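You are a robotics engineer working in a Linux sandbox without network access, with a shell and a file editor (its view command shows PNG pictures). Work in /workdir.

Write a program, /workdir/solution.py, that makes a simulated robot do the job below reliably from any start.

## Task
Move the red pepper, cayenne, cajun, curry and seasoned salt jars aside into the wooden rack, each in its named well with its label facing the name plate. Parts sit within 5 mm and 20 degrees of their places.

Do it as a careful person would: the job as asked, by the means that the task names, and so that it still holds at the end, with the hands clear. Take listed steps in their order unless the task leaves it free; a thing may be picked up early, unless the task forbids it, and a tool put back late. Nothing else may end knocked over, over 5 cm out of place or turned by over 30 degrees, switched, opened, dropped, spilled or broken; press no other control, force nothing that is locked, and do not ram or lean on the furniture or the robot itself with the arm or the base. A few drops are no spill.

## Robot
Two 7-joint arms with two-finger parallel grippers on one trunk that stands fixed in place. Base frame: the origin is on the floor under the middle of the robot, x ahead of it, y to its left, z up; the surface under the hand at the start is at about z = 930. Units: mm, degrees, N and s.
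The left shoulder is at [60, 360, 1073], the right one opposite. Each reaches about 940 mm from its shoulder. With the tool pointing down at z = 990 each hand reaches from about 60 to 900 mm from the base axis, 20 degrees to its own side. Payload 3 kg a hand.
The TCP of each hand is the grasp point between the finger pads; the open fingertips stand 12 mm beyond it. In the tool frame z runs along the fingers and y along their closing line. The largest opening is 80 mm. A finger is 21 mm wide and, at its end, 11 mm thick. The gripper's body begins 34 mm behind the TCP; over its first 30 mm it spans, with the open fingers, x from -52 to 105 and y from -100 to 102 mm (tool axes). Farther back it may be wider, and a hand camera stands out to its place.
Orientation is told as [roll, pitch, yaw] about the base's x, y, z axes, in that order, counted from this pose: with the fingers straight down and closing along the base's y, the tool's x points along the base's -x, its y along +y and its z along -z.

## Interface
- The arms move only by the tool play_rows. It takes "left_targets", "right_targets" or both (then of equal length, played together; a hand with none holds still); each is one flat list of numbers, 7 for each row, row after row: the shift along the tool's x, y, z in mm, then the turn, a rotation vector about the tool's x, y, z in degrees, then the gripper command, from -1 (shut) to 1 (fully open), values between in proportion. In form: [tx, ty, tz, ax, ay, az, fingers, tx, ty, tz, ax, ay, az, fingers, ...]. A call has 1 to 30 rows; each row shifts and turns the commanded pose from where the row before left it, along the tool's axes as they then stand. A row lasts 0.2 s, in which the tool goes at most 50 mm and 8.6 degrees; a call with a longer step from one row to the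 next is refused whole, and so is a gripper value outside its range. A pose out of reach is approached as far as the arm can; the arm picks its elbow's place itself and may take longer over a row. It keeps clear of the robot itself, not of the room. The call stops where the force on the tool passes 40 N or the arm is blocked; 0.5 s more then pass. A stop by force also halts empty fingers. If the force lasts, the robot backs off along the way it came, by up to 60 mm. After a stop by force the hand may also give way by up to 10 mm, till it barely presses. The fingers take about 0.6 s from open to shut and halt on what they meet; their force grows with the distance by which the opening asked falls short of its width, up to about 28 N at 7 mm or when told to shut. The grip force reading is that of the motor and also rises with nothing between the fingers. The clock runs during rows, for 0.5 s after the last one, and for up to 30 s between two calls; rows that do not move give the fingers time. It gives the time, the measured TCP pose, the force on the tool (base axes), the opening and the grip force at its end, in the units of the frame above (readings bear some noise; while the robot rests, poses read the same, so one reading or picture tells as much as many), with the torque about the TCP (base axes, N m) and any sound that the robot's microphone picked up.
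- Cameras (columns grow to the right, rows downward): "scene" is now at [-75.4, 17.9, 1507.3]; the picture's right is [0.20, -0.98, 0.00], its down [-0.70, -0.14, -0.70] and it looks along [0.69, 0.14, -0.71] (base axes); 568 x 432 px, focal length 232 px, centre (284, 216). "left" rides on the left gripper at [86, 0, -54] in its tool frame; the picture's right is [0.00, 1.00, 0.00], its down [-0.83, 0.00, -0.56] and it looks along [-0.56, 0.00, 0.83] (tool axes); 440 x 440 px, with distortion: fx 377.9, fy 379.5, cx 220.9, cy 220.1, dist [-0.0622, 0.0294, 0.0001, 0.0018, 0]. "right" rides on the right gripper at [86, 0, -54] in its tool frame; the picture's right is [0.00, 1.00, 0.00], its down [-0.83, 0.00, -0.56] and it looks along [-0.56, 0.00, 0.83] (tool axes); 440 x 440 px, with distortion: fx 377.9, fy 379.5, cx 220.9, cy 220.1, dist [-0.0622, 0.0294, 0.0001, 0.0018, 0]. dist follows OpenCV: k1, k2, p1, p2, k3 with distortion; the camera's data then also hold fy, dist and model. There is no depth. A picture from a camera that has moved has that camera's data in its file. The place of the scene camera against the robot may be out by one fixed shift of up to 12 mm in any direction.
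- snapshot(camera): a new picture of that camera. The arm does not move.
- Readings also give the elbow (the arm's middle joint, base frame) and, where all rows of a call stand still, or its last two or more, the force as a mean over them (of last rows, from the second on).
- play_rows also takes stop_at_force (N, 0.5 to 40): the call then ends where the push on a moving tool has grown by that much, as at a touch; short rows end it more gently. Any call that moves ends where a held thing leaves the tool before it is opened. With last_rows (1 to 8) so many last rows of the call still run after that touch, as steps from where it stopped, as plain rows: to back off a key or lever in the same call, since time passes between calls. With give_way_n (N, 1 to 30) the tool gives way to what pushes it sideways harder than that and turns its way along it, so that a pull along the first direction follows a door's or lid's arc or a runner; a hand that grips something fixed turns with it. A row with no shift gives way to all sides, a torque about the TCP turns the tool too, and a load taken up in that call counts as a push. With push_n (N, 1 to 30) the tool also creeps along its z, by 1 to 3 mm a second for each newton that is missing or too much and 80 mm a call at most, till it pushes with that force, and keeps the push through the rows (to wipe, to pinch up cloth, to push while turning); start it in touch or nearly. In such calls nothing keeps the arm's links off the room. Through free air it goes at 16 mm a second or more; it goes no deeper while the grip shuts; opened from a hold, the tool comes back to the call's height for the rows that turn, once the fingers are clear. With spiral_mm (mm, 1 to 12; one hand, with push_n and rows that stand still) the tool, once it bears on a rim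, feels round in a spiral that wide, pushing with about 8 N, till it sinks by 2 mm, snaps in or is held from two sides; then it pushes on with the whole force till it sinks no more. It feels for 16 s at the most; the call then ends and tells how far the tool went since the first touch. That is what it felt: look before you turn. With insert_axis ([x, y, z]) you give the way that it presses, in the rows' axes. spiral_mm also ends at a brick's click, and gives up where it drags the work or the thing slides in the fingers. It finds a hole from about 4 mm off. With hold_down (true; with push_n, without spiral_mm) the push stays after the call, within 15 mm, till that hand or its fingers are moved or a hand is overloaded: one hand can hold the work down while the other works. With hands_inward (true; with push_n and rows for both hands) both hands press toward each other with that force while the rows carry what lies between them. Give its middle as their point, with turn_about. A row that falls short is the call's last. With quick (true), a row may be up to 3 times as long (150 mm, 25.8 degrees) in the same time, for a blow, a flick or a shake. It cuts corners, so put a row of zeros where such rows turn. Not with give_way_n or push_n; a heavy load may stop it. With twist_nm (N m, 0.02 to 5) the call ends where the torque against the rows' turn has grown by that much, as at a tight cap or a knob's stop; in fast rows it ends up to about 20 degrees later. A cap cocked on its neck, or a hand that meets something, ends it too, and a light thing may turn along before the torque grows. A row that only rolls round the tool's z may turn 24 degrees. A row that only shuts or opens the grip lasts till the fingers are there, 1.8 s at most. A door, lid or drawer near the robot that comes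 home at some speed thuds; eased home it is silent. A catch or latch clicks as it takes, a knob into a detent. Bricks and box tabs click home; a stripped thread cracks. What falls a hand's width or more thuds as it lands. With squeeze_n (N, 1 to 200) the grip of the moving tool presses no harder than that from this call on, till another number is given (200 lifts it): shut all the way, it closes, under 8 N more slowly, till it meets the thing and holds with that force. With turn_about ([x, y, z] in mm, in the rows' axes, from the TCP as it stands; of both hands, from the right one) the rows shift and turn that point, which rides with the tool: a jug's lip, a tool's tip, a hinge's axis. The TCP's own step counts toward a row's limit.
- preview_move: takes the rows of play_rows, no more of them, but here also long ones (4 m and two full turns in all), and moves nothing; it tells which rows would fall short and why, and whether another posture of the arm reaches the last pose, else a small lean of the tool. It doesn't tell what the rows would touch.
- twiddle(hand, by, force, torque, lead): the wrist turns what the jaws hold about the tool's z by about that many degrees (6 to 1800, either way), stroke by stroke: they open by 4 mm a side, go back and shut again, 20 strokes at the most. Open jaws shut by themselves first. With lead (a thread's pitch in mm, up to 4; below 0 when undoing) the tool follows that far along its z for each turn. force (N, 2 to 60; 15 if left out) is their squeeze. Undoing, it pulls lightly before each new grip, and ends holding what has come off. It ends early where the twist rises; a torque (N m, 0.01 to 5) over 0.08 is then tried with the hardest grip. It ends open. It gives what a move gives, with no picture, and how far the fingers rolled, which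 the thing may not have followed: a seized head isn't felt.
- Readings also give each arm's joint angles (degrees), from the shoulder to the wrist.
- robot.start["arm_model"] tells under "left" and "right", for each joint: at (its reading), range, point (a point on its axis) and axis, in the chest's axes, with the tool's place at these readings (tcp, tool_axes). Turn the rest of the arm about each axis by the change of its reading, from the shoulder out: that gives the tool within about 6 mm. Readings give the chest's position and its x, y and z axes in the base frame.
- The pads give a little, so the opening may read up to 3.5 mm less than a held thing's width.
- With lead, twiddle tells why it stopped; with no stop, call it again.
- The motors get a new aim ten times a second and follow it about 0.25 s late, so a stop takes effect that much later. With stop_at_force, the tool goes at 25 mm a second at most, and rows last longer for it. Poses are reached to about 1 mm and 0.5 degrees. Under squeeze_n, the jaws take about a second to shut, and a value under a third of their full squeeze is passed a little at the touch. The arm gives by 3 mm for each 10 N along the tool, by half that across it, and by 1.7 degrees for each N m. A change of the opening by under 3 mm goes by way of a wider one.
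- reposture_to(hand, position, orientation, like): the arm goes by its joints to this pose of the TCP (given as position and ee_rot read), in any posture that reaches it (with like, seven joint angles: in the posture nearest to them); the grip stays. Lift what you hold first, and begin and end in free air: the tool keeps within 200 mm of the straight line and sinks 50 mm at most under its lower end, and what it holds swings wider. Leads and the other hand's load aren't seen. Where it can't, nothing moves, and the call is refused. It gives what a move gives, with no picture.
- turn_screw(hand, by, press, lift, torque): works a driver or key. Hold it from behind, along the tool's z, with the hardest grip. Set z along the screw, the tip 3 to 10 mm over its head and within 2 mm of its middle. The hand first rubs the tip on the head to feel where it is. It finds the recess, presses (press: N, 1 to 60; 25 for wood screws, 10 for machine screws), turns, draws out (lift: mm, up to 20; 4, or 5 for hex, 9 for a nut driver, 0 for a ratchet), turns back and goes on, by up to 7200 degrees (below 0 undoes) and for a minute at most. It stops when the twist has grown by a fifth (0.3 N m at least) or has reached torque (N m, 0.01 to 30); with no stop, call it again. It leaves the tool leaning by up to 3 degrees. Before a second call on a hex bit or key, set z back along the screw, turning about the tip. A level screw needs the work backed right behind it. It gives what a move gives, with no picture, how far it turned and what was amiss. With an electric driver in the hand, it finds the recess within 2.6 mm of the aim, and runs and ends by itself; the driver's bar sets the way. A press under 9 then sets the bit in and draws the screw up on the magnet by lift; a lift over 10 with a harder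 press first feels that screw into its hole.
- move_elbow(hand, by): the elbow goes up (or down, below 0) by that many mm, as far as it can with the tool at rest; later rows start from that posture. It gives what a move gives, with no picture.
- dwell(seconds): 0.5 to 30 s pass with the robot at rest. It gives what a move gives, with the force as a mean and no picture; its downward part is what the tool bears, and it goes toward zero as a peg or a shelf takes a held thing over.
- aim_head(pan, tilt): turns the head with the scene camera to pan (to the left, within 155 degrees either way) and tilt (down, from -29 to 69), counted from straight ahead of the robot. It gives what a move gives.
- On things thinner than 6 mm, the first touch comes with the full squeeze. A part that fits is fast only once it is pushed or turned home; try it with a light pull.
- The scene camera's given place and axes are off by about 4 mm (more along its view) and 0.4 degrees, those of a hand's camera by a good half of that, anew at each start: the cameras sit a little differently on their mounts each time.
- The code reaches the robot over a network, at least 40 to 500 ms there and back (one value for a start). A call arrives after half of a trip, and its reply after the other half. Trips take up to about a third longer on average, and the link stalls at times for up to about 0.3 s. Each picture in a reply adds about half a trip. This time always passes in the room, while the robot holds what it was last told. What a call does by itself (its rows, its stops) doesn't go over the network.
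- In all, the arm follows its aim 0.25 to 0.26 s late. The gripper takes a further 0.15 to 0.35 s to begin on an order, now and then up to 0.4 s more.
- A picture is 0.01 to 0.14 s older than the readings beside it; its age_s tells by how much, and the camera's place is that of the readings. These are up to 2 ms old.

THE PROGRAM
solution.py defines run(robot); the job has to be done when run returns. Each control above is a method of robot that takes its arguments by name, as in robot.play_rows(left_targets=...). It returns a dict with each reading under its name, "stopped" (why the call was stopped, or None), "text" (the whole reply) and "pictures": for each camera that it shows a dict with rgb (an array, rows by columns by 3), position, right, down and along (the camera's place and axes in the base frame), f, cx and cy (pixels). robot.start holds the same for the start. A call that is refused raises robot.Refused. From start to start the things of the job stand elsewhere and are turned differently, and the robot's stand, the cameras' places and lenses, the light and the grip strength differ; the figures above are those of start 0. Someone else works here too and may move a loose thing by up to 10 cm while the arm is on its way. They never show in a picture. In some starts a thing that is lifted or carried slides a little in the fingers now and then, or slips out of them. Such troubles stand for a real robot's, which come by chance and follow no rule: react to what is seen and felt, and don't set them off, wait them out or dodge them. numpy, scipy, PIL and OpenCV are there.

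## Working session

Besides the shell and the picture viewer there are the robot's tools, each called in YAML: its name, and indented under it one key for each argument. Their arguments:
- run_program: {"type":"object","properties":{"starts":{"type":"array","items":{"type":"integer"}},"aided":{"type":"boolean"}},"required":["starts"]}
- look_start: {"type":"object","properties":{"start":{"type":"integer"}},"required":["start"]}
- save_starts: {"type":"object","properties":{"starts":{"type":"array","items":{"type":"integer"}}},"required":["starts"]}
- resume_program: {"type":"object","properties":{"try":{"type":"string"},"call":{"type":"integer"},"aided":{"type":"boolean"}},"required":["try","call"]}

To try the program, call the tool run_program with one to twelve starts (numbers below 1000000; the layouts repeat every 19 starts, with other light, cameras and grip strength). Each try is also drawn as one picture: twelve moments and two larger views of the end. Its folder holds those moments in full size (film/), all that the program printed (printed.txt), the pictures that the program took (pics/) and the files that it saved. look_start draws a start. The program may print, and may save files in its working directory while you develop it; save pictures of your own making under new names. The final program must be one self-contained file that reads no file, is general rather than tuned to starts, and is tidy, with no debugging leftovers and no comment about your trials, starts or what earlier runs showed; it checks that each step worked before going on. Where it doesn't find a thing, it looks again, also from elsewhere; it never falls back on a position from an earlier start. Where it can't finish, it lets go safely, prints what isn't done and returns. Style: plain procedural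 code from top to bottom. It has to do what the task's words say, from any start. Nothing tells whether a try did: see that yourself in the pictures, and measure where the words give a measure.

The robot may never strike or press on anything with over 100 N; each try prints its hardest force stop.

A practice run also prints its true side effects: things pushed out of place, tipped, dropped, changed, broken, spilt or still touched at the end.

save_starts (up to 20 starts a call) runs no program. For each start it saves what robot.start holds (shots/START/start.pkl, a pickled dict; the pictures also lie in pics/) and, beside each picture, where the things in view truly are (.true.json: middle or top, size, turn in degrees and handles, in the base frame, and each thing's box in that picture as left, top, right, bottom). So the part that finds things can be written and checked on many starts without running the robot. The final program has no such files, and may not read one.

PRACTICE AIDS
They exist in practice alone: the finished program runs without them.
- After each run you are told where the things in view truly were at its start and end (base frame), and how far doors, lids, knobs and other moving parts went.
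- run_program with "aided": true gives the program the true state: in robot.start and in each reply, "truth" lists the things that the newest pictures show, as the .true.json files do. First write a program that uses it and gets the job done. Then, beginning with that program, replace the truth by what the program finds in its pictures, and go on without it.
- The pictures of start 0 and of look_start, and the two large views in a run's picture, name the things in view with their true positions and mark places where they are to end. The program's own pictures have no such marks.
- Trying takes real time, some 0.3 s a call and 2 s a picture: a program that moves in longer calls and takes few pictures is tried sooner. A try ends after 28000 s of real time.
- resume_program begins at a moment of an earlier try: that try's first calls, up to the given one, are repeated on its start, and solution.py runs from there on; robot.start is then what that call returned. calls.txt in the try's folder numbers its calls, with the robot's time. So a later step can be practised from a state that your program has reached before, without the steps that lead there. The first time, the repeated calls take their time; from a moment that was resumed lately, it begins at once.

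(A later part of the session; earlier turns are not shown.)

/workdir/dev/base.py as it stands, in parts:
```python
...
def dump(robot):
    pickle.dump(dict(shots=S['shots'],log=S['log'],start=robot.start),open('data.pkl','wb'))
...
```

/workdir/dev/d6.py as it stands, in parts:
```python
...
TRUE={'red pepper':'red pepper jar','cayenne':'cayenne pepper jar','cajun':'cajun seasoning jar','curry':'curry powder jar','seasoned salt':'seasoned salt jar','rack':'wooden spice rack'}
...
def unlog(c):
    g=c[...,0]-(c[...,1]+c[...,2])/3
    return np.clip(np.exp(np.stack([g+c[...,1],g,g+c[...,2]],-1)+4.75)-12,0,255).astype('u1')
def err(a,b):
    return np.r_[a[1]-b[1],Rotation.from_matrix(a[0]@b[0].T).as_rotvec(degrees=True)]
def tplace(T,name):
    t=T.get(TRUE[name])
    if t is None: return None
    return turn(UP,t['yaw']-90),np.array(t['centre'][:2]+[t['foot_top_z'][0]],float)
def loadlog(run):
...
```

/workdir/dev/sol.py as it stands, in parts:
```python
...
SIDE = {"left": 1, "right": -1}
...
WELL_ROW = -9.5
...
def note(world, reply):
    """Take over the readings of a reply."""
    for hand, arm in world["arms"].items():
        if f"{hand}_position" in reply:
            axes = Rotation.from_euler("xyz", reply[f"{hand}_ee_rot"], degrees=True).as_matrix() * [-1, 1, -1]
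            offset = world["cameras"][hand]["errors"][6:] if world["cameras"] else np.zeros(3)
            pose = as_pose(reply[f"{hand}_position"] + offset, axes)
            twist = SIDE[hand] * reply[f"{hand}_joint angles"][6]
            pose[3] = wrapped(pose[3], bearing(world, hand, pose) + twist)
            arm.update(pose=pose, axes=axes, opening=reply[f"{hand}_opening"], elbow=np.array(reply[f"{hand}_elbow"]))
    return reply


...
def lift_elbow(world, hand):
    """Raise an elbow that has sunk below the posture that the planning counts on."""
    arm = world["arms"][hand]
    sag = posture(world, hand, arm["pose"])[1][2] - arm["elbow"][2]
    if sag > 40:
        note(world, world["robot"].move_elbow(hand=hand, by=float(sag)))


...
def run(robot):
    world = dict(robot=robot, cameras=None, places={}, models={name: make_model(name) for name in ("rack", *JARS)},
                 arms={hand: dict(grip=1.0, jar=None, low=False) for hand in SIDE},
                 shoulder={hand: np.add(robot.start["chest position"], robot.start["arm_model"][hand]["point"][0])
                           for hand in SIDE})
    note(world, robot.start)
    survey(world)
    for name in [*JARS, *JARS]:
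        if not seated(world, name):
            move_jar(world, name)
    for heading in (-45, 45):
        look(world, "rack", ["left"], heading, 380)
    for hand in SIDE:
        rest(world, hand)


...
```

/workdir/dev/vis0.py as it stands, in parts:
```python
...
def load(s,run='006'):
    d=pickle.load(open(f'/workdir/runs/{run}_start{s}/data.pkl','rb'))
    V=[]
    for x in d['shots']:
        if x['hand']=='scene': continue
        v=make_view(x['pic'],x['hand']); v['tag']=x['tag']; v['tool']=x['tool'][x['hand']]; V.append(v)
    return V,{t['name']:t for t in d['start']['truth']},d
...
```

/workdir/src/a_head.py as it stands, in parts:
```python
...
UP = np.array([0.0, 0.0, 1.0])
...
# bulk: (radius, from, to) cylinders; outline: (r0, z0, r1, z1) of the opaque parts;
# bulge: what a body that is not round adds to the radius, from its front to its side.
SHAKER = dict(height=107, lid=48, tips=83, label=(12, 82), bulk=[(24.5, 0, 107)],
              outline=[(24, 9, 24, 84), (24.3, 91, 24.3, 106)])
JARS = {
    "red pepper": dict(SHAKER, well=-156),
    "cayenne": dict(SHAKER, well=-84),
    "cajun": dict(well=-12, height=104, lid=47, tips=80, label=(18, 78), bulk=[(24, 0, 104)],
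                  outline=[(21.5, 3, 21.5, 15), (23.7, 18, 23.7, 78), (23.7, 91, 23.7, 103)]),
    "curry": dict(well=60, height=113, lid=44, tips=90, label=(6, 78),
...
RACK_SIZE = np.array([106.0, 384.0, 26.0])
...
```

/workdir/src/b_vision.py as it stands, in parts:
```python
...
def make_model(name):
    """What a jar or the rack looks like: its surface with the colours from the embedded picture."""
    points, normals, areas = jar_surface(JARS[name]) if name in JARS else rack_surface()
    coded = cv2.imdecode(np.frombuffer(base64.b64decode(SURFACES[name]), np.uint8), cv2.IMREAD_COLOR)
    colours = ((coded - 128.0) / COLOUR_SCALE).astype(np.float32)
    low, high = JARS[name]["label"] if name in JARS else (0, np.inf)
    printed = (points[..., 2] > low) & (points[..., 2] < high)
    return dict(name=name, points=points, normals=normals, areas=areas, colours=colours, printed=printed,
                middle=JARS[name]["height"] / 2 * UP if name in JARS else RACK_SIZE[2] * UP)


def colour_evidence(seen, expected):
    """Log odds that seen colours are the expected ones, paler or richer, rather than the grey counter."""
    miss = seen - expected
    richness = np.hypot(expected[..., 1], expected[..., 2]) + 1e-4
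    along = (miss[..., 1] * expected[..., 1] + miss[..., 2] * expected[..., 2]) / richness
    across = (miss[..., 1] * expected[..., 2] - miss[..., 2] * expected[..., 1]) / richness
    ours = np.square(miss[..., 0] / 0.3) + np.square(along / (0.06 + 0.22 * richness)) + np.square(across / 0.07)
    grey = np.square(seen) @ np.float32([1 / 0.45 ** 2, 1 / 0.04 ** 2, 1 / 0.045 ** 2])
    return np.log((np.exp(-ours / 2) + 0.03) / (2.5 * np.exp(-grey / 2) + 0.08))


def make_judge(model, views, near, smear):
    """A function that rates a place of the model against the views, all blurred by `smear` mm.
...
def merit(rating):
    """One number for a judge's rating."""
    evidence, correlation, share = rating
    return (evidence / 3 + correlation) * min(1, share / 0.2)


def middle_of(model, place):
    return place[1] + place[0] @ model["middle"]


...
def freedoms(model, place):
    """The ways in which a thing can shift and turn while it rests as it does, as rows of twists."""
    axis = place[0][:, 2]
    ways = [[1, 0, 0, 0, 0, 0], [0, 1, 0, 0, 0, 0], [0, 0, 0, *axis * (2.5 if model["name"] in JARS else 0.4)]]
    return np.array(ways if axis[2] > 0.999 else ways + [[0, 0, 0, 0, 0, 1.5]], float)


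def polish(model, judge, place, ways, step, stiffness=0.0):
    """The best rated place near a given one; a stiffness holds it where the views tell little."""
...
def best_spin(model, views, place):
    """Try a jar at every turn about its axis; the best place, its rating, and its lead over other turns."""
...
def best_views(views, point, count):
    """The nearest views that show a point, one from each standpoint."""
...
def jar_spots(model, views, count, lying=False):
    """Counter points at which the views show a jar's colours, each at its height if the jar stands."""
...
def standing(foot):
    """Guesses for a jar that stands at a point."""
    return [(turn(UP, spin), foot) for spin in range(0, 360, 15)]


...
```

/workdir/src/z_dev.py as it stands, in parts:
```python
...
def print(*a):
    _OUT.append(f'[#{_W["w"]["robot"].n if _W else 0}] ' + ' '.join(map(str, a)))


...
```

```bash
cd /workdir && export OMP_NUM_THREADS=1 OPENBLAS_NUM_THREADS=1; python3 - <<'E'
s=open('src/a_head.py').read()
s=s.replace("tips=83, label=(12, 82),","tips=83, label=(12, 82), trim=68,")
s=s.replace("""# bulge: what""","""# trim: the label repeats itself above this height; bulge: what""")
open('src/a_head.py','w').write(s)
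s=open('src/b_vision.py').read()
old=s[s.index("    low, high = JARS[name][\"label\"] if"):s.index("def colour_evidence")]
new='''    printed, middle = np.ones_like(areas), RACK_SIZE[2] * UP
    if name in JARS:
        heights, (low, high) = points[..., 2], JARS[name]["label"]
        printed *= (heights > low) * (heights < high) * np.where(heights > JARS[name].get("trim", high), 0.15, 1)
        middle = JARS[name]["height"] / 2 * UP
    return dict(name=name, points=points, normals=normals, areas=areas, colours=colours, printed=printed,
                middle=middle)


'''
s=s.replace(old,new)
open('src/b_vision.py','w').write(s)
E
python3 dev/build.py; cat > dev/f3.py <<'E'
from d6 import *
cv2.setNumThreads(1)
M={n:make_model(n) for n in TRUE}
rows=[]
for run in sys.argv[2:]:
    V,L=loadlog(run); S=[v for v in V if v['raw']]; T={n:tplace(S[-1]['truth'],n) for n in TRUE}; S=S[::2]; truth=S[-1]['truth']
    for n in JARS:
        m=M[n]; spots=jar_spots(m,S,5)
        for rank,spot in enumerate(spots):
            g=standing(spot); mid=middle_of(m,g[0]); near=best_views(S,mid,3)
            if not near: continue
            j=make_judge(m,near,mid,4); g.sort(key=lambda q:-merit(j(q)))
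            p=polish(m,j,g[0],freedoms(m,g[0])[:2],6)
            g=standing(p[1]); g.sort(key=lambda q:-merit(j(q)))
            p=polish(m,j,g[0],freedoms(m,g[0]),4); r4=j(p)
            p=polish(m,make_judge(m,near,mid,2),p,freedoms(m,p),2)
            p,r,lead=best_spin(m,near,p); e=err(p,T[n])
            what=min([t for t in truth.values() if 'centre' in t],key=lambda t:np.linalg.norm(np.array(t['centre'][:2])-p[1][:2]))
            d=np.linalg.norm(np.array(what['centre'][:2])-p[1][:2])
            rows.append((run,n,rank,np.linalg.norm(e[:2]),e[5],*r4,*r,lead,what['name'] if d<30 else str(p[1]),len(near)))
pickle.dump(rows,open(sys.argv[1],'wb'))
E
cat > dev/f4.py <<'E'
from d6 import *
R=sum([pickle.load(open(f,'rb')) for f in sys.argv[1:]],[])
for n in JARS:
    P=[r for r in R if r[1]==n and r[3]<12]; N=sorted([r for r in R if r[1]==n and r[3]>=12],key=lambda r:-merit(r[8:11]))
    print(n,len(P),'ranks',[r[2] for r in P])
    for r in sorted(P,key=lambda r:merit(r[8:11]))[:3]+sorted(P,key=lambda r:r[11])[:2]+[r for r in P if abs(r[4])>5]+N[:4]: print('   ','+' if r[3]<12 else '-',r[0][-2:],r[2],np.array(r[3:12]),round(merit(r[8:11]),2),r[12],r[13])
E
cd dev; time (python3 f3.py a.pkl 009_start4{2,3,4,5} 007_start3{8,9} & python3 f3.py b.pkl 009_start4{6,7,8,9} 007_start4{0,1}; wait); python3 f4.py a.pkl b.pkl
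```

```text
red pepper 12 ranks [0, 0, 0, 0, 0, 0, 0, 0, 0, 0, 0, 0]
    + 38 0 [1.09 2.1  1.65 0.56 1.   1.72 0.64 1.   0.33] 1.22 red pepper jar 3
    + 43 0 [0.24 1.48 1.82 0.62 1.   1.84 0.63 1.   0.34] 1.24 red pepper jar 3
    + 48 0 [0.83 0.25 1.82 0.66 0.96 1.74 0.73 0.96 0.39] 1.31 red pepper jar 3
    + 39 0 [ 1.7  -0.24  2.    0.61  0.84  1.98  0.73  0.84  0.33] 1.39 red pepper jar 3
    + 38 0 [1.09 2.1  1.65 0.56 1.   1.72 0.64 1.   0.33] 1.22 red pepper jar 3
    - 38 1 [200.01   5.88   0.07   0.44   1.     0.16   0.3    1.     0.12] 0.35 [372.66  23.52 930.  ] 2
    - 43 1 [281.3   56.45   0.9    0.19   0.99   0.43   0.2    1.     0.01] 0.35 [419.13 573.75 930.  ] 1
    - 40 2 [400.42  57.47  -0.17   0.33   1.    -0.36   0.41   1.     0.21] 0.29 [1086.78  321.13  930.  ] 2
    - 44 2 [434.39  12.24   0.33   0.2    0.93   0.14   0.2    0.95   0.05] 0.25 [1005.85  250.47  930.  ] 3
cayenne 12 ranks [0, 0, 0, 0, 0, 0, 0, 0, 0, 0, 0, 1]
    + 39 0 [ 1.18 -0.01  1.92  0.67  0.99  1.62  0.72  0.99  0.36] 1.26 cayenne pepper jar 3
    + 49 0 [ 0.45 -0.76  1.74  0.63  1.    1.88  0.65  1.    0.23] 1.28 cayenne pepper jar 3
    + 41 1 [ 0.91 -0.25  1.89  0.69  1.    1.79  0.73  1.    0.52] 1.32 cayenne pepper jar 3
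    + 46 0 [ 1.79 -0.05  2.03  0.74  1.    1.91  0.71  1.    0.08] 1.34 cayenne pepper jar 3
    + 47 0 [ 0.88 -0.84  2.15  0.78  1.    2.07  0.75  1.    0.09] 1.44 cayenne pepper jar 3
    - 44 1 [149.99 132.78   1.22   0.33   1.     0.67   0.37   1.     0.08] 0.59 dijon mustard bottle cap 3
    - 41 0 [357.27 -97.53   1.22   0.36   1.     1.02   0.23   1.     0.07] 0.57 dijon mustard bottle cap 3
    - 43 4 [428.85 106.28   1.23   0.16   0.92   1.1    0.18   0.91   0.07] 0.55 [1036.95  195.25  930.  ] 3
    - 42 4 [486.39 168.91   1.26   0.14   0.93   1.08   0.17   0.92   0.08] 0.53 [1037.35  133.72  930.  ] 3
cajun 12 ranks [0, 0, 0, 0, 0, 0, 0, 0, 0, 0, 0, 0]
    + 44 0 [0.96 0.36 1.36 0.68 1.   1.22 0.72 1.   0.58] 1.13 cajun seasoning jar 3
    + 49 0 [ 0.52 -0.69  1.66  0.64  1.    1.34  0.68  1.    0.39] 1.13 cajun seasoning jar 3
    + 42 0 [ 0.66 -0.61  1.62  0.69  1.    1.38  0.68  1.    0.15] 1.14 cajun seasoning jar 3
    + 42 0 [ 0.66 -0.61  1.62  0.69  1.    1.38  0.68  1.    0.15] 1.14 cajun seasoning jar 3
    + 41 0 [ 1.56 -0.55  1.66  0.67  0.7   1.45  0.71  0.7   0.21] 1.19 cajun seasoning jar 3
    - 42 1 [448.29 130.23   0.36   0.39   0.96   0.19   0.18   0.96   0.06] 0.24 avocado oil bottle cap 3
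    - 38 1 [254.75  -9.36   0.43   0.38   0.98   0.25   0.16   0.98   0.05] 0.24 avocado oil bottle cap 3
    - 49 2 [512.23  17.11   0.24   0.42   1.     0.14   0.16   1.     0.06] 0.2 avocado oil bottle cap 3
    - 43 2 [376.42 143.81   0.22   0.41   1.     0.04   0.18   1.     0.09] 0.19 avocado oil bottle cap 3
curry 8 ranks [0, 0, 0, 3, 0, 0, 0, 0]
    + 43 0 [ 0.1  -0.04  1.65  0.56  0.89  1.76  0.46  0.87  0.22] 1.05 curry powder jar 3
    + 41 0 [0.93 0.35 1.54 0.75 1.   1.47 0.58 1.   0.26] 1.07 curry powder jar 3
    + 38 3 [0.84 0.03 1.16 0.8  0.77 1.15 0.74 0.79 0.53] 1.13 curry powder jar 3
    + 43 0 [ 0.1  -0.04  1.65  0.56  0.89  1.76  0.46  0.87  0.22] 1.05 curry powder jar 3
    + 41 0 [0.93 0.35 1.54 0.75 1.   1.47 0.58 1.   0.26] 1.07 curry powder jar 3
    - 38 4 [352.4  150.15  -0.46   0.7    1.    -0.49   0.5    1.     0.14] 0.34 [337.94  53.18 930.  ] 2
    - 38 2 [374.35  -9.25  -0.35   0.54   0.83  -0.12   0.35   0.75   0.13] 0.31 [326.66 102.96 930.  ] 2
    - 49 2 [574.85 -41.75  -0.25   0.52   0.85  -0.21   0.36   0.65   0.02] 0.29 [343.5  116.74 930.  ] 3
    - 48 3 [803.76 165.27   0.21   0.2    0.87   0.08   0.19   0.89   0.05] 0.22 [427.6  459.38 930.  ] 3
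seasoned salt 12 ranks [0, 0, 0, 0, 0, 0, 0, 0, 0, 0, 0, 0]
    + 38 0 [ 0.92 -0.93  1.82  0.69  1.    1.82  0.75  1.    0.17] 1.35 seasoned salt jar 3
    + 44 0 [1.08 0.1  1.73 0.64 1.   1.76 0.78 1.   0.14] 1.37 seasoned salt jar 2
    + 39 0 [ 1.47 -0.29  1.91  0.72  1.    1.86  0.77  1.    0.28] 1.39 seasoned salt jar 3
    + 44 0 [1.08 0.1  1.73 0.64 1.   1.76 0.78 1.   0.14] 1.37 seasoned salt jar 2
    + 47 0 [ 0.66 -0.19  1.93  0.69  1.    2.06  0.77  1.    0.14] 1.45 seasoned salt jar 3
    - 49 1 [289.8   63.59   1.11   0.23   1.     1.06   0.22   1.     0.06] 0.57 [314.92  63.74 930.  ] 2
    - 44 1 [284.34 153.41   0.79   0.35   1.     0.71   0.19   0.99   0.02] 0.43 [596.65 234.76 930.  ] 3
    - 38 1 [342.74 -94.37   0.84   0.21   1.     0.84   0.11   1.     0.02] 0.39 [342.99  78.64 930.  ] 2
    - 43 1 [551.6   93.99   0.48   0.3    1.     0.16   0.31   1.     0.03] 0.36 [440.98 571.37 930.  ] 1
real	6m39.745s
user	12m48.113s
sys	0m11.804s
```

```bash
cd /workdir/dev && export OMP_NUM_THREADS=1 OPENBLAS_NUM_THREADS=1; cat > f5.py <<'E'
from d6 import *
import sol
R=sum([pickle.load(open(f,'rb')) for f in ('a.pkl','b.pkl')],[])
runs=sorted({r[0] for r in R}); bad=[x for x in runs if not any(r[0]==x and r[1]=='curry' and r[3]<12 for r in R)]; print(bad)
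keep={}
op=sol.peaks
def pk(score,c,a): keep['s']=score; return op(score,c,a)
sol.peaks=pk
ims=[]
for run in bad:
    V,L=loadlog(run); S=[v for v in V if v['raw']]; T={n:tplace(S[-1]['truth'],n) for n in TRUE}; S=S[::2]
    sp=jar_spots(make_model('curry'),S,8); print(T['curry'][1],[tuple(s[:2].astype(int).tolist()) for s in sp])
    im=cv2.applyColorMap(np.clip(128+keep['s']*90,0,255).astype('u1'),cv2.COLORMAP_JET)
    c=((T['curry'][1][:2]-[180,-650])/5).astype(int); print(keep['s'][c[1],c[0]],keep['s'].max()); cv2.circle(im,tuple(map(int,c)),8,(255,255,255))
    h=cv2.applyColorMap(np.clip((L['map']['top']-930)*1.2,0,255).astype('u1'),cv2.COLORMAP_BONE); h[L['map']['bare']&(L['map']['top']<935)]=(0,70,0)
    ims.append(np.vstack([im,h]))
cv2.imwrite('t.png',cv2.resize(np.hstack(ims),None,fx=2,fy=2))
E
python3 f5.py
```

```text
['009_start44', '009_start47', '009_start48', '009_start49']
[584. -93. 930.] [(570, 310), (535, 365), (450, 490), (480, 430), (635, 245), (595, -85), (815, -180), (875, -230)]
0.03231540651531206 1.021910478076248
[ 659. -208.  930.] [(450, 450), (430, 300), (430, 235), (440, 380), (445, 545), (665, -210), (920, -225), (875, -180)]
0.7458731256638927 1.303399876671096
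[ 673. -306.  930.] [(440, 330), (450, 270), (460, 200), (415, 480), (440, 410), (680, -305), (875, -280), (825, -230)]
0.43340809329445185 1.126650552581791
[ 672. -355.  930.] [(380, 275), (380, 210), (370, 135), (405, 335), (365, 70), (680, -355), (770, -225), (845, -275)]
0.3932018750603764 1.116301204407046
```

View /workdir/dev/t.png

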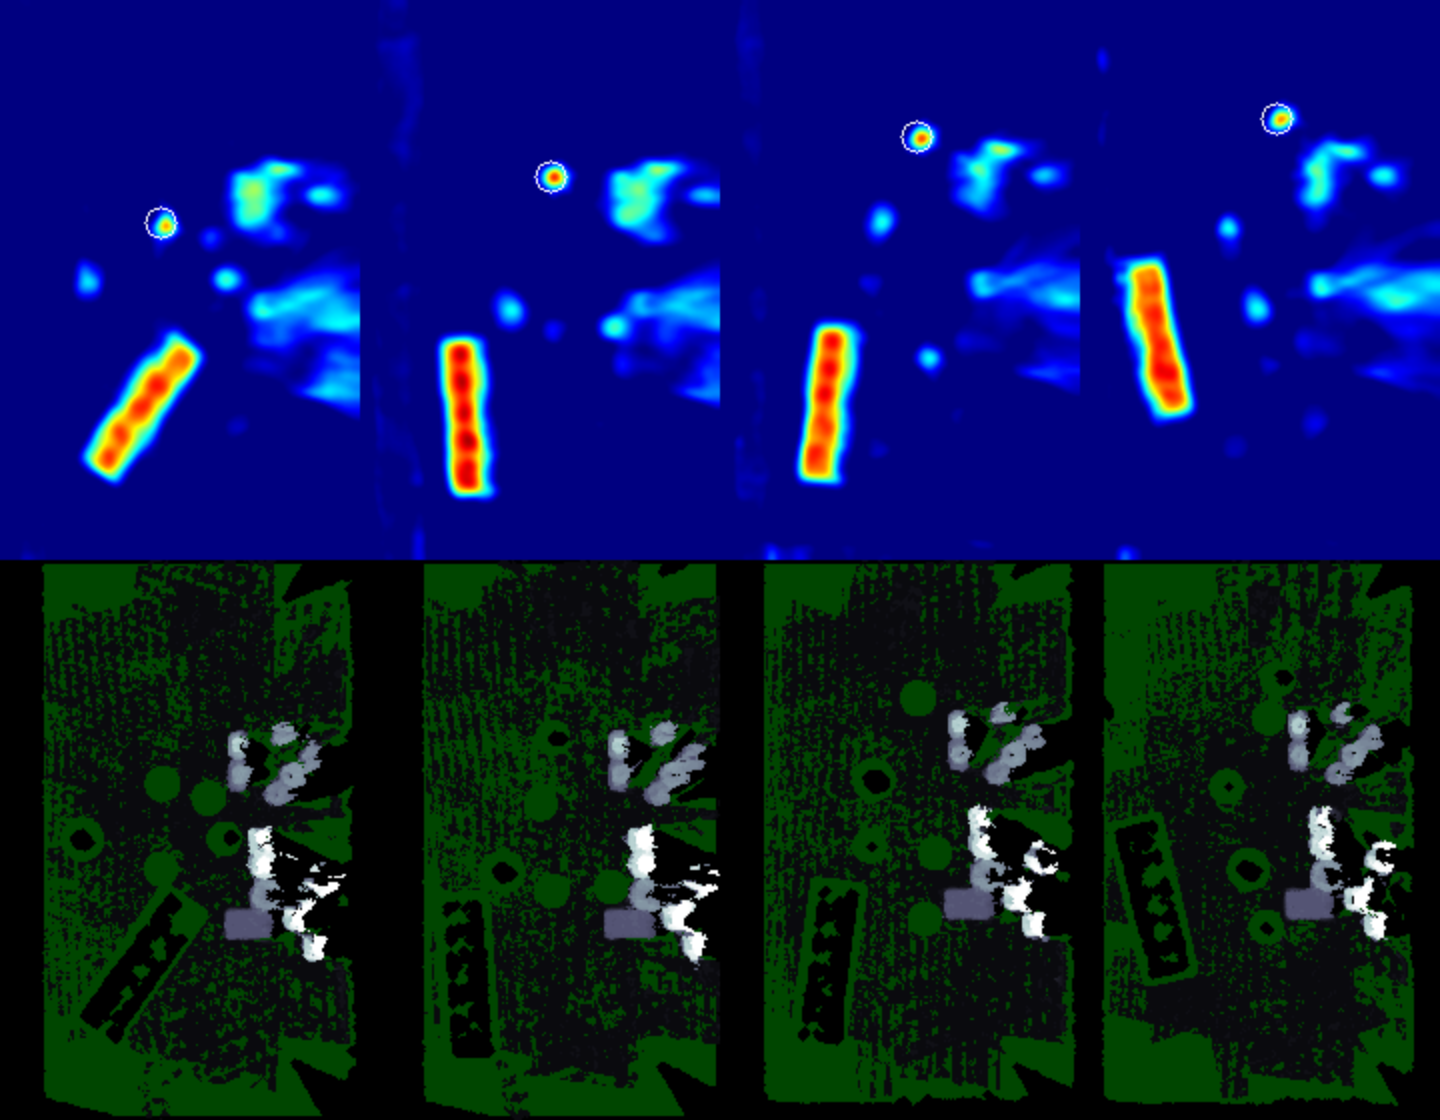

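```bash
cd /workdir/dev && export OMP_NUM_THREADS=1 OPENBLAS_NUM_THREADS=1; cat > f6.py <<'E'
from d6 import *
import glob
m=make_model('rack'); im=cv2.resize(unlog(m['colours'])[:,:,::-1],None,fx=6,fy=6,interpolation=cv2.INTER_CUBIC)
for n,j in JARS.items():
    c=((j['well']+190.5)/1.5*6+3,(WELL_ROW+51.5)/1.5*6+3); cv2.circle(im,(int(c[0]),int(c[1])),int(j['bulk'][0][0]*4),(0,255,0),1)
cv2.imwrite('t.png',im)
for s in range(42,50):
    L=pickle.load(open(f'/workdir/runs/009_start{s}/log.pkl','rb')); C=L['calls']
    W=dict(shoulder={'left':np.array([60,360,1073.]),'right':np.array([60,-360,1073.])})
    worst=[]
    for k,(n,key,kw,r) in enumerate(C):
        if key=='move_elbow':
            h=kw['hand']; p=C[k-1][3]
            print(s,n,h,round(kw['by']),'got',round(r[h+'_elbow'][2]-p[h+'_elbow'][2]),'z',r[h+'_elbow'][2],'tcp moved',np.subtract(r[h+'_position'],p[h+'_position']),np.round(p[h+'_joint angles']).astype(int),np.round(r[h+'_joint angles']).astype(int))
    Q=np.array([[r[h+'_joint angles'] for h in SIDE] for n,key,kw,r in C]); E=np.array([[r[h+'_elbow'][2] for h in SIDE] for n,key,kw,r in C])
    print(s,'min elbow',E.min(0),'q range',Q.min((0,1)).round(),Q.max((0,1)).round())
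st=pickle.load(open(glob.glob('/workdir/shots/*/start.pkl')[0],'rb')); print(st['arm_model']['left']['range'])
E
python3 f6.py
```

```text
42 80 left 85 got 79 z 1390.2 tcp moved [ 0.4 -0.5  0.2] [-49 -50  55 126  40  84  -8] [ -3 -25  25 129  10  70  18]
42 min elbow [1311.2 1315. ] q range [ -62.  -54.  -36.   63.  -24.   50. -158.] [ 47.  28.  57. 156.  40. 124.  97.]
43 80 left 44 got 38 z 1390.4 tcp moved [0.3 1.  0.4] [-63 -39  50 128  31  77 -26] [-30 -25  26 130  12  69 -10]
43 187 right 87 got 82 z 1339.9 tcp moved [-0.1  0.1  0.1] [ -21   53   84   91  -42   90 -115] [   3   23   40   93   -7   78 -136]
43 227 left 108 got 102 z 1337.9 tcp moved [0.  0.4 0.3] [-54 -72  37 138  34 101  29] [ -1 -50  11 141   4  86  66]
43 min elbow [1236.1 1258.2] q range [ -70.  -72.  -31.   62.  -42.   51. -171.] [ 47.  53.  84. 158.  34. 112.  96.]
44 85 left 69 got 68 z 1316.5 tcp moved [0.3 0.  0.4] [-85 -53 101  74  36  80  55] [-112  -29  153   76   -7   73   76]
44 98 left 177 got 163 z 1385.6 tcp moved [ 0.5 -0.2  0. ] [-116   68  114  133  -46   92  -93] [-156   26  138  137   -8   70 -126]
44 123 left 44 got 33 z 1383.0 tcp moved [-0.3 -0.8  0.1] [-137   39  130  146  -36   54   18] [-157   30  148  148  -20   48    6]
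44 149 left 90 got 89 z 1399.3 tcp moved [ 0.  -0.4 -0.3] [-102   47  111  131  -44   75  -64] [-161   14  160  134   -5   59  -94]
44 188 left 122 got 118 z 1367.0 tcp moved [-0.1  0.1  0.2] [-21 -66  47 141  44  90 -23] [ 38 -39   9 145   4  70  14]
44 213 left 69 got 63 z 1362.6 tcp moved [ 0.4  0.7 -0.4] [  6 -57 -37 133 -12  88 -65] [-39 -41 -11 133  13  88 -93]
44 217 left 190 got 186 z 1359.3 tcp moved [-0.2 -0.3 -0.1] [-45 -81  49 143  41  88  27] [ 20 -43  11 146 -12  71  78]
44 220 left 43 got 38 z 1383.3 tcp moved [ 0.4 -0.5 -0.4] [ 28 -44 -37 113 -26 103  -6] [-12 -32 -15 115  -8  96 -26]
44 min elbow [1173.3 1353.2] q range [-161.  -81.  -37.   62.  -46.   46. -175.] [ 62.  68. 160. 150.  44. 112.  96.]
45 80 left 42 got 34 z 1359.7 tcp moved [ 0.3 -0.2  0.2] [-70 -34  98  90  32  80  27] [-90 -16 132  92   8  74  41]
45 119 left 75 got 53 z 1366.1 tcp moved [-0.3 -0.2  0.2] [-136   53  139  112  -34  110    3] [-164   39  148  114  -19  100  -13]
45 165 left 68 got 35 z 1354.4 tcp moved [ 0.  -0.3  0.1] [-140   51  140  112  -32  108    1] [-157   42  145  114  -23  101  -10]
45 181 right 86 got 79 z 1335.7 tcp moved [-0.7  0.8 -0.3] [   3   52   83   87  -52   86 -127] [  29   24   36   90  -14   70 -147]
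45 234 left 50 got 44 z 1368.0 tcp moved [ 0.2  0.4 -0.7] [-129   50  137  158  -25   59  -48] [-156   39  163  159    1   54  -69]
45 251 left 182 got 159 z 1364.4 tcp moved [-0.1  0.3  0.4] [-103   78  144  108  -53  134   27] [-163   39  148  114  -20  100  -12]
45 min elbow [1205.3 1242.8] q range [-164.  -41.  -20.   56.  -53.   42. -149.] [ 29.  78. 163. 162.  34. 134.  96.]
46 105 left 67 got 35 z 1354.8 tcp moved [ 0.1 -0.3  0.1] [-140   51  140  112  -32  108    1] [-157   42  145  114  -23  101   -9]
46 107 right 40 got 34 z 1291.9 tcp moved [-0.1 -0.1  0.2] [-94 -48 115  68  33  70  30] [-113  -34  151   69    2   65   43]
46 112 right 64 got 38 z 1362.1 tcp moved [-0.2  0.2  0. ] [-140   50  140  112  -32  108    1] [-163   39  148  113  -20  100  -13]
46 115 left 53 got 50 z 1301.7 tcp moved [0.7 0.6 0.9] [ -26   50   70   72  -46   87 -121] [  -3   32   26   74  -14   77 -135]
46 165 right 50 got 49 z 1335.5 tcp moved [-0.4 -0.5 -0.6] [-124  -42  110   84   40   82  -30] [-159  -22  162   86    7   73  -13]
46 184 right 68 got 44 z 1363.6 tcp moved [0.  0.7 0.8] [-139   51  140  112  -32  109    2] [-163   39  148  113  -20  101  -12]
46 199 left 72 got 68 z 1370.3 tcp moved [ 0.1 -0.2  0.2] [ -55   42   87  111  -20   78 -107] [ -34   12   55  112    9   76 -130]
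46 209 left 66 got 59 z 1351.2 tcp moved [ 0.  -0.4  0.2] [-32 -59  38 146  51  82 -74] [  2 -46  16 149  29  64 -55]
46 212 left 64 got 59 z 1394.3 tcp moved [-0.5  0.3 -0.5] [-24 -44  55  98  32 104  48] [ 20 -20  36 100   6  94  70]
46 min elbow [1242.4 1257.5] q range [-164.  -59.  -33.   56.  -46.   52. -178.] [ 28.  51. 162. 149.  51. 111.  96.]
47 93 left 90 got 85 z 1385.7 tcp moved [ 0.2 -0.2  0.2] [-46 -53  55 144  43  78  -6] [ -2 -30  20 147  12  62  21]
47 154 left 69 got 67 z 1318.8 tcp moved [0.2 1.2 0.3] [-78 -53 101  75  41  73  32] [-108  -28  157   77   -6   65   54]
47 167 left 55 got 48 z 1366.7 tcp moved [-0.9 -0.1  0.2] [-52 -51  45 158  28  45  18] [-25 -40  17 160  -7  40  44]
47 210 left 110 got 106 z 1356.1 tcp moved [ 0.4 -0.1  1. ] [-50 -68  40 135  35  99  38] [  6 -44  11 138   2  84  74]
47 min elbow [1228.2 1350.5] q range [-112.  -68.  -32.   56.  -31.   30. -176.] [ 28.  39. 157. 162.  43. 111.  96.]
48 181 left 102 got 95 z 1366.8 tcp moved [ 0.4  0.4 -0.2] [-64 -53  82  94  51  89  18] [-75 -16 118  97  11  72  41]
48 196 left 56 got 33 z 1374.1 tcp moved [ 0.1 -0.4  0.4] [-142   40  123  142  -24   73 -117] [-156   31  135  143  -13   69 -127]
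48 208 left 82 got 44 z 1305.4 tcp moved [-0.3  0.3  0.1] [-141   67  146  139  -30   97  -28] [-160   57  153  140  -19   90  -41]
48 215 left 177 got 150 z 1360.6 tcp moved [ 0.  -0.3  0.3] [-104   77  143  107  -52  133   26] [-160   40  147  113  -21  101  -11]
48 min elbow [1210.4 1238.3] q range [-160.  -53.  -34.   54.  -52.   33. -134.] [ 58.  77. 164. 148.  51. 133. 102.]
49 120 left 116 got 99 z 1356.2 tcp moved [ 0.1 -0.1 -0.1] [-103   64  129  150  -45   84  -44] [-139   42  156  154  -17   66  -70]
49 132 left 63 got 37 z 1361.9 tcp moved [ 0.2 -0.2 -0.1] [-140   50  140  112  -31  108    0] [-163   39  148  113  -20  101  -13]
49 211 left 179 got 96 z 1264.1 tcp moved [-0.2 -0.6  0.6] [-136   85  143  134  -26  110  -54] [-164   66  146  136  -11  100  -78]
49 218 left 182 got 156 z 1361.7 tcp moved [ 0.1  0.1 -0.1] [-103   78  144  108  -52  134   27] [-163   39  148  114  -20  100  -12]
49 min elbow [1167.8 1274.3] q range [-164.  -51.  -20.   57.  -52.   42. -166.] [ 20.  85. 164. 157.  25. 134. 103.]
[[-164.0, 164.0], [-99.0, 99.0], [-164.0, 164.0], [6.0, 174.0], [-164.0, 164.0], [-33.0, 179.0], [-209.0, 119.0]]
```

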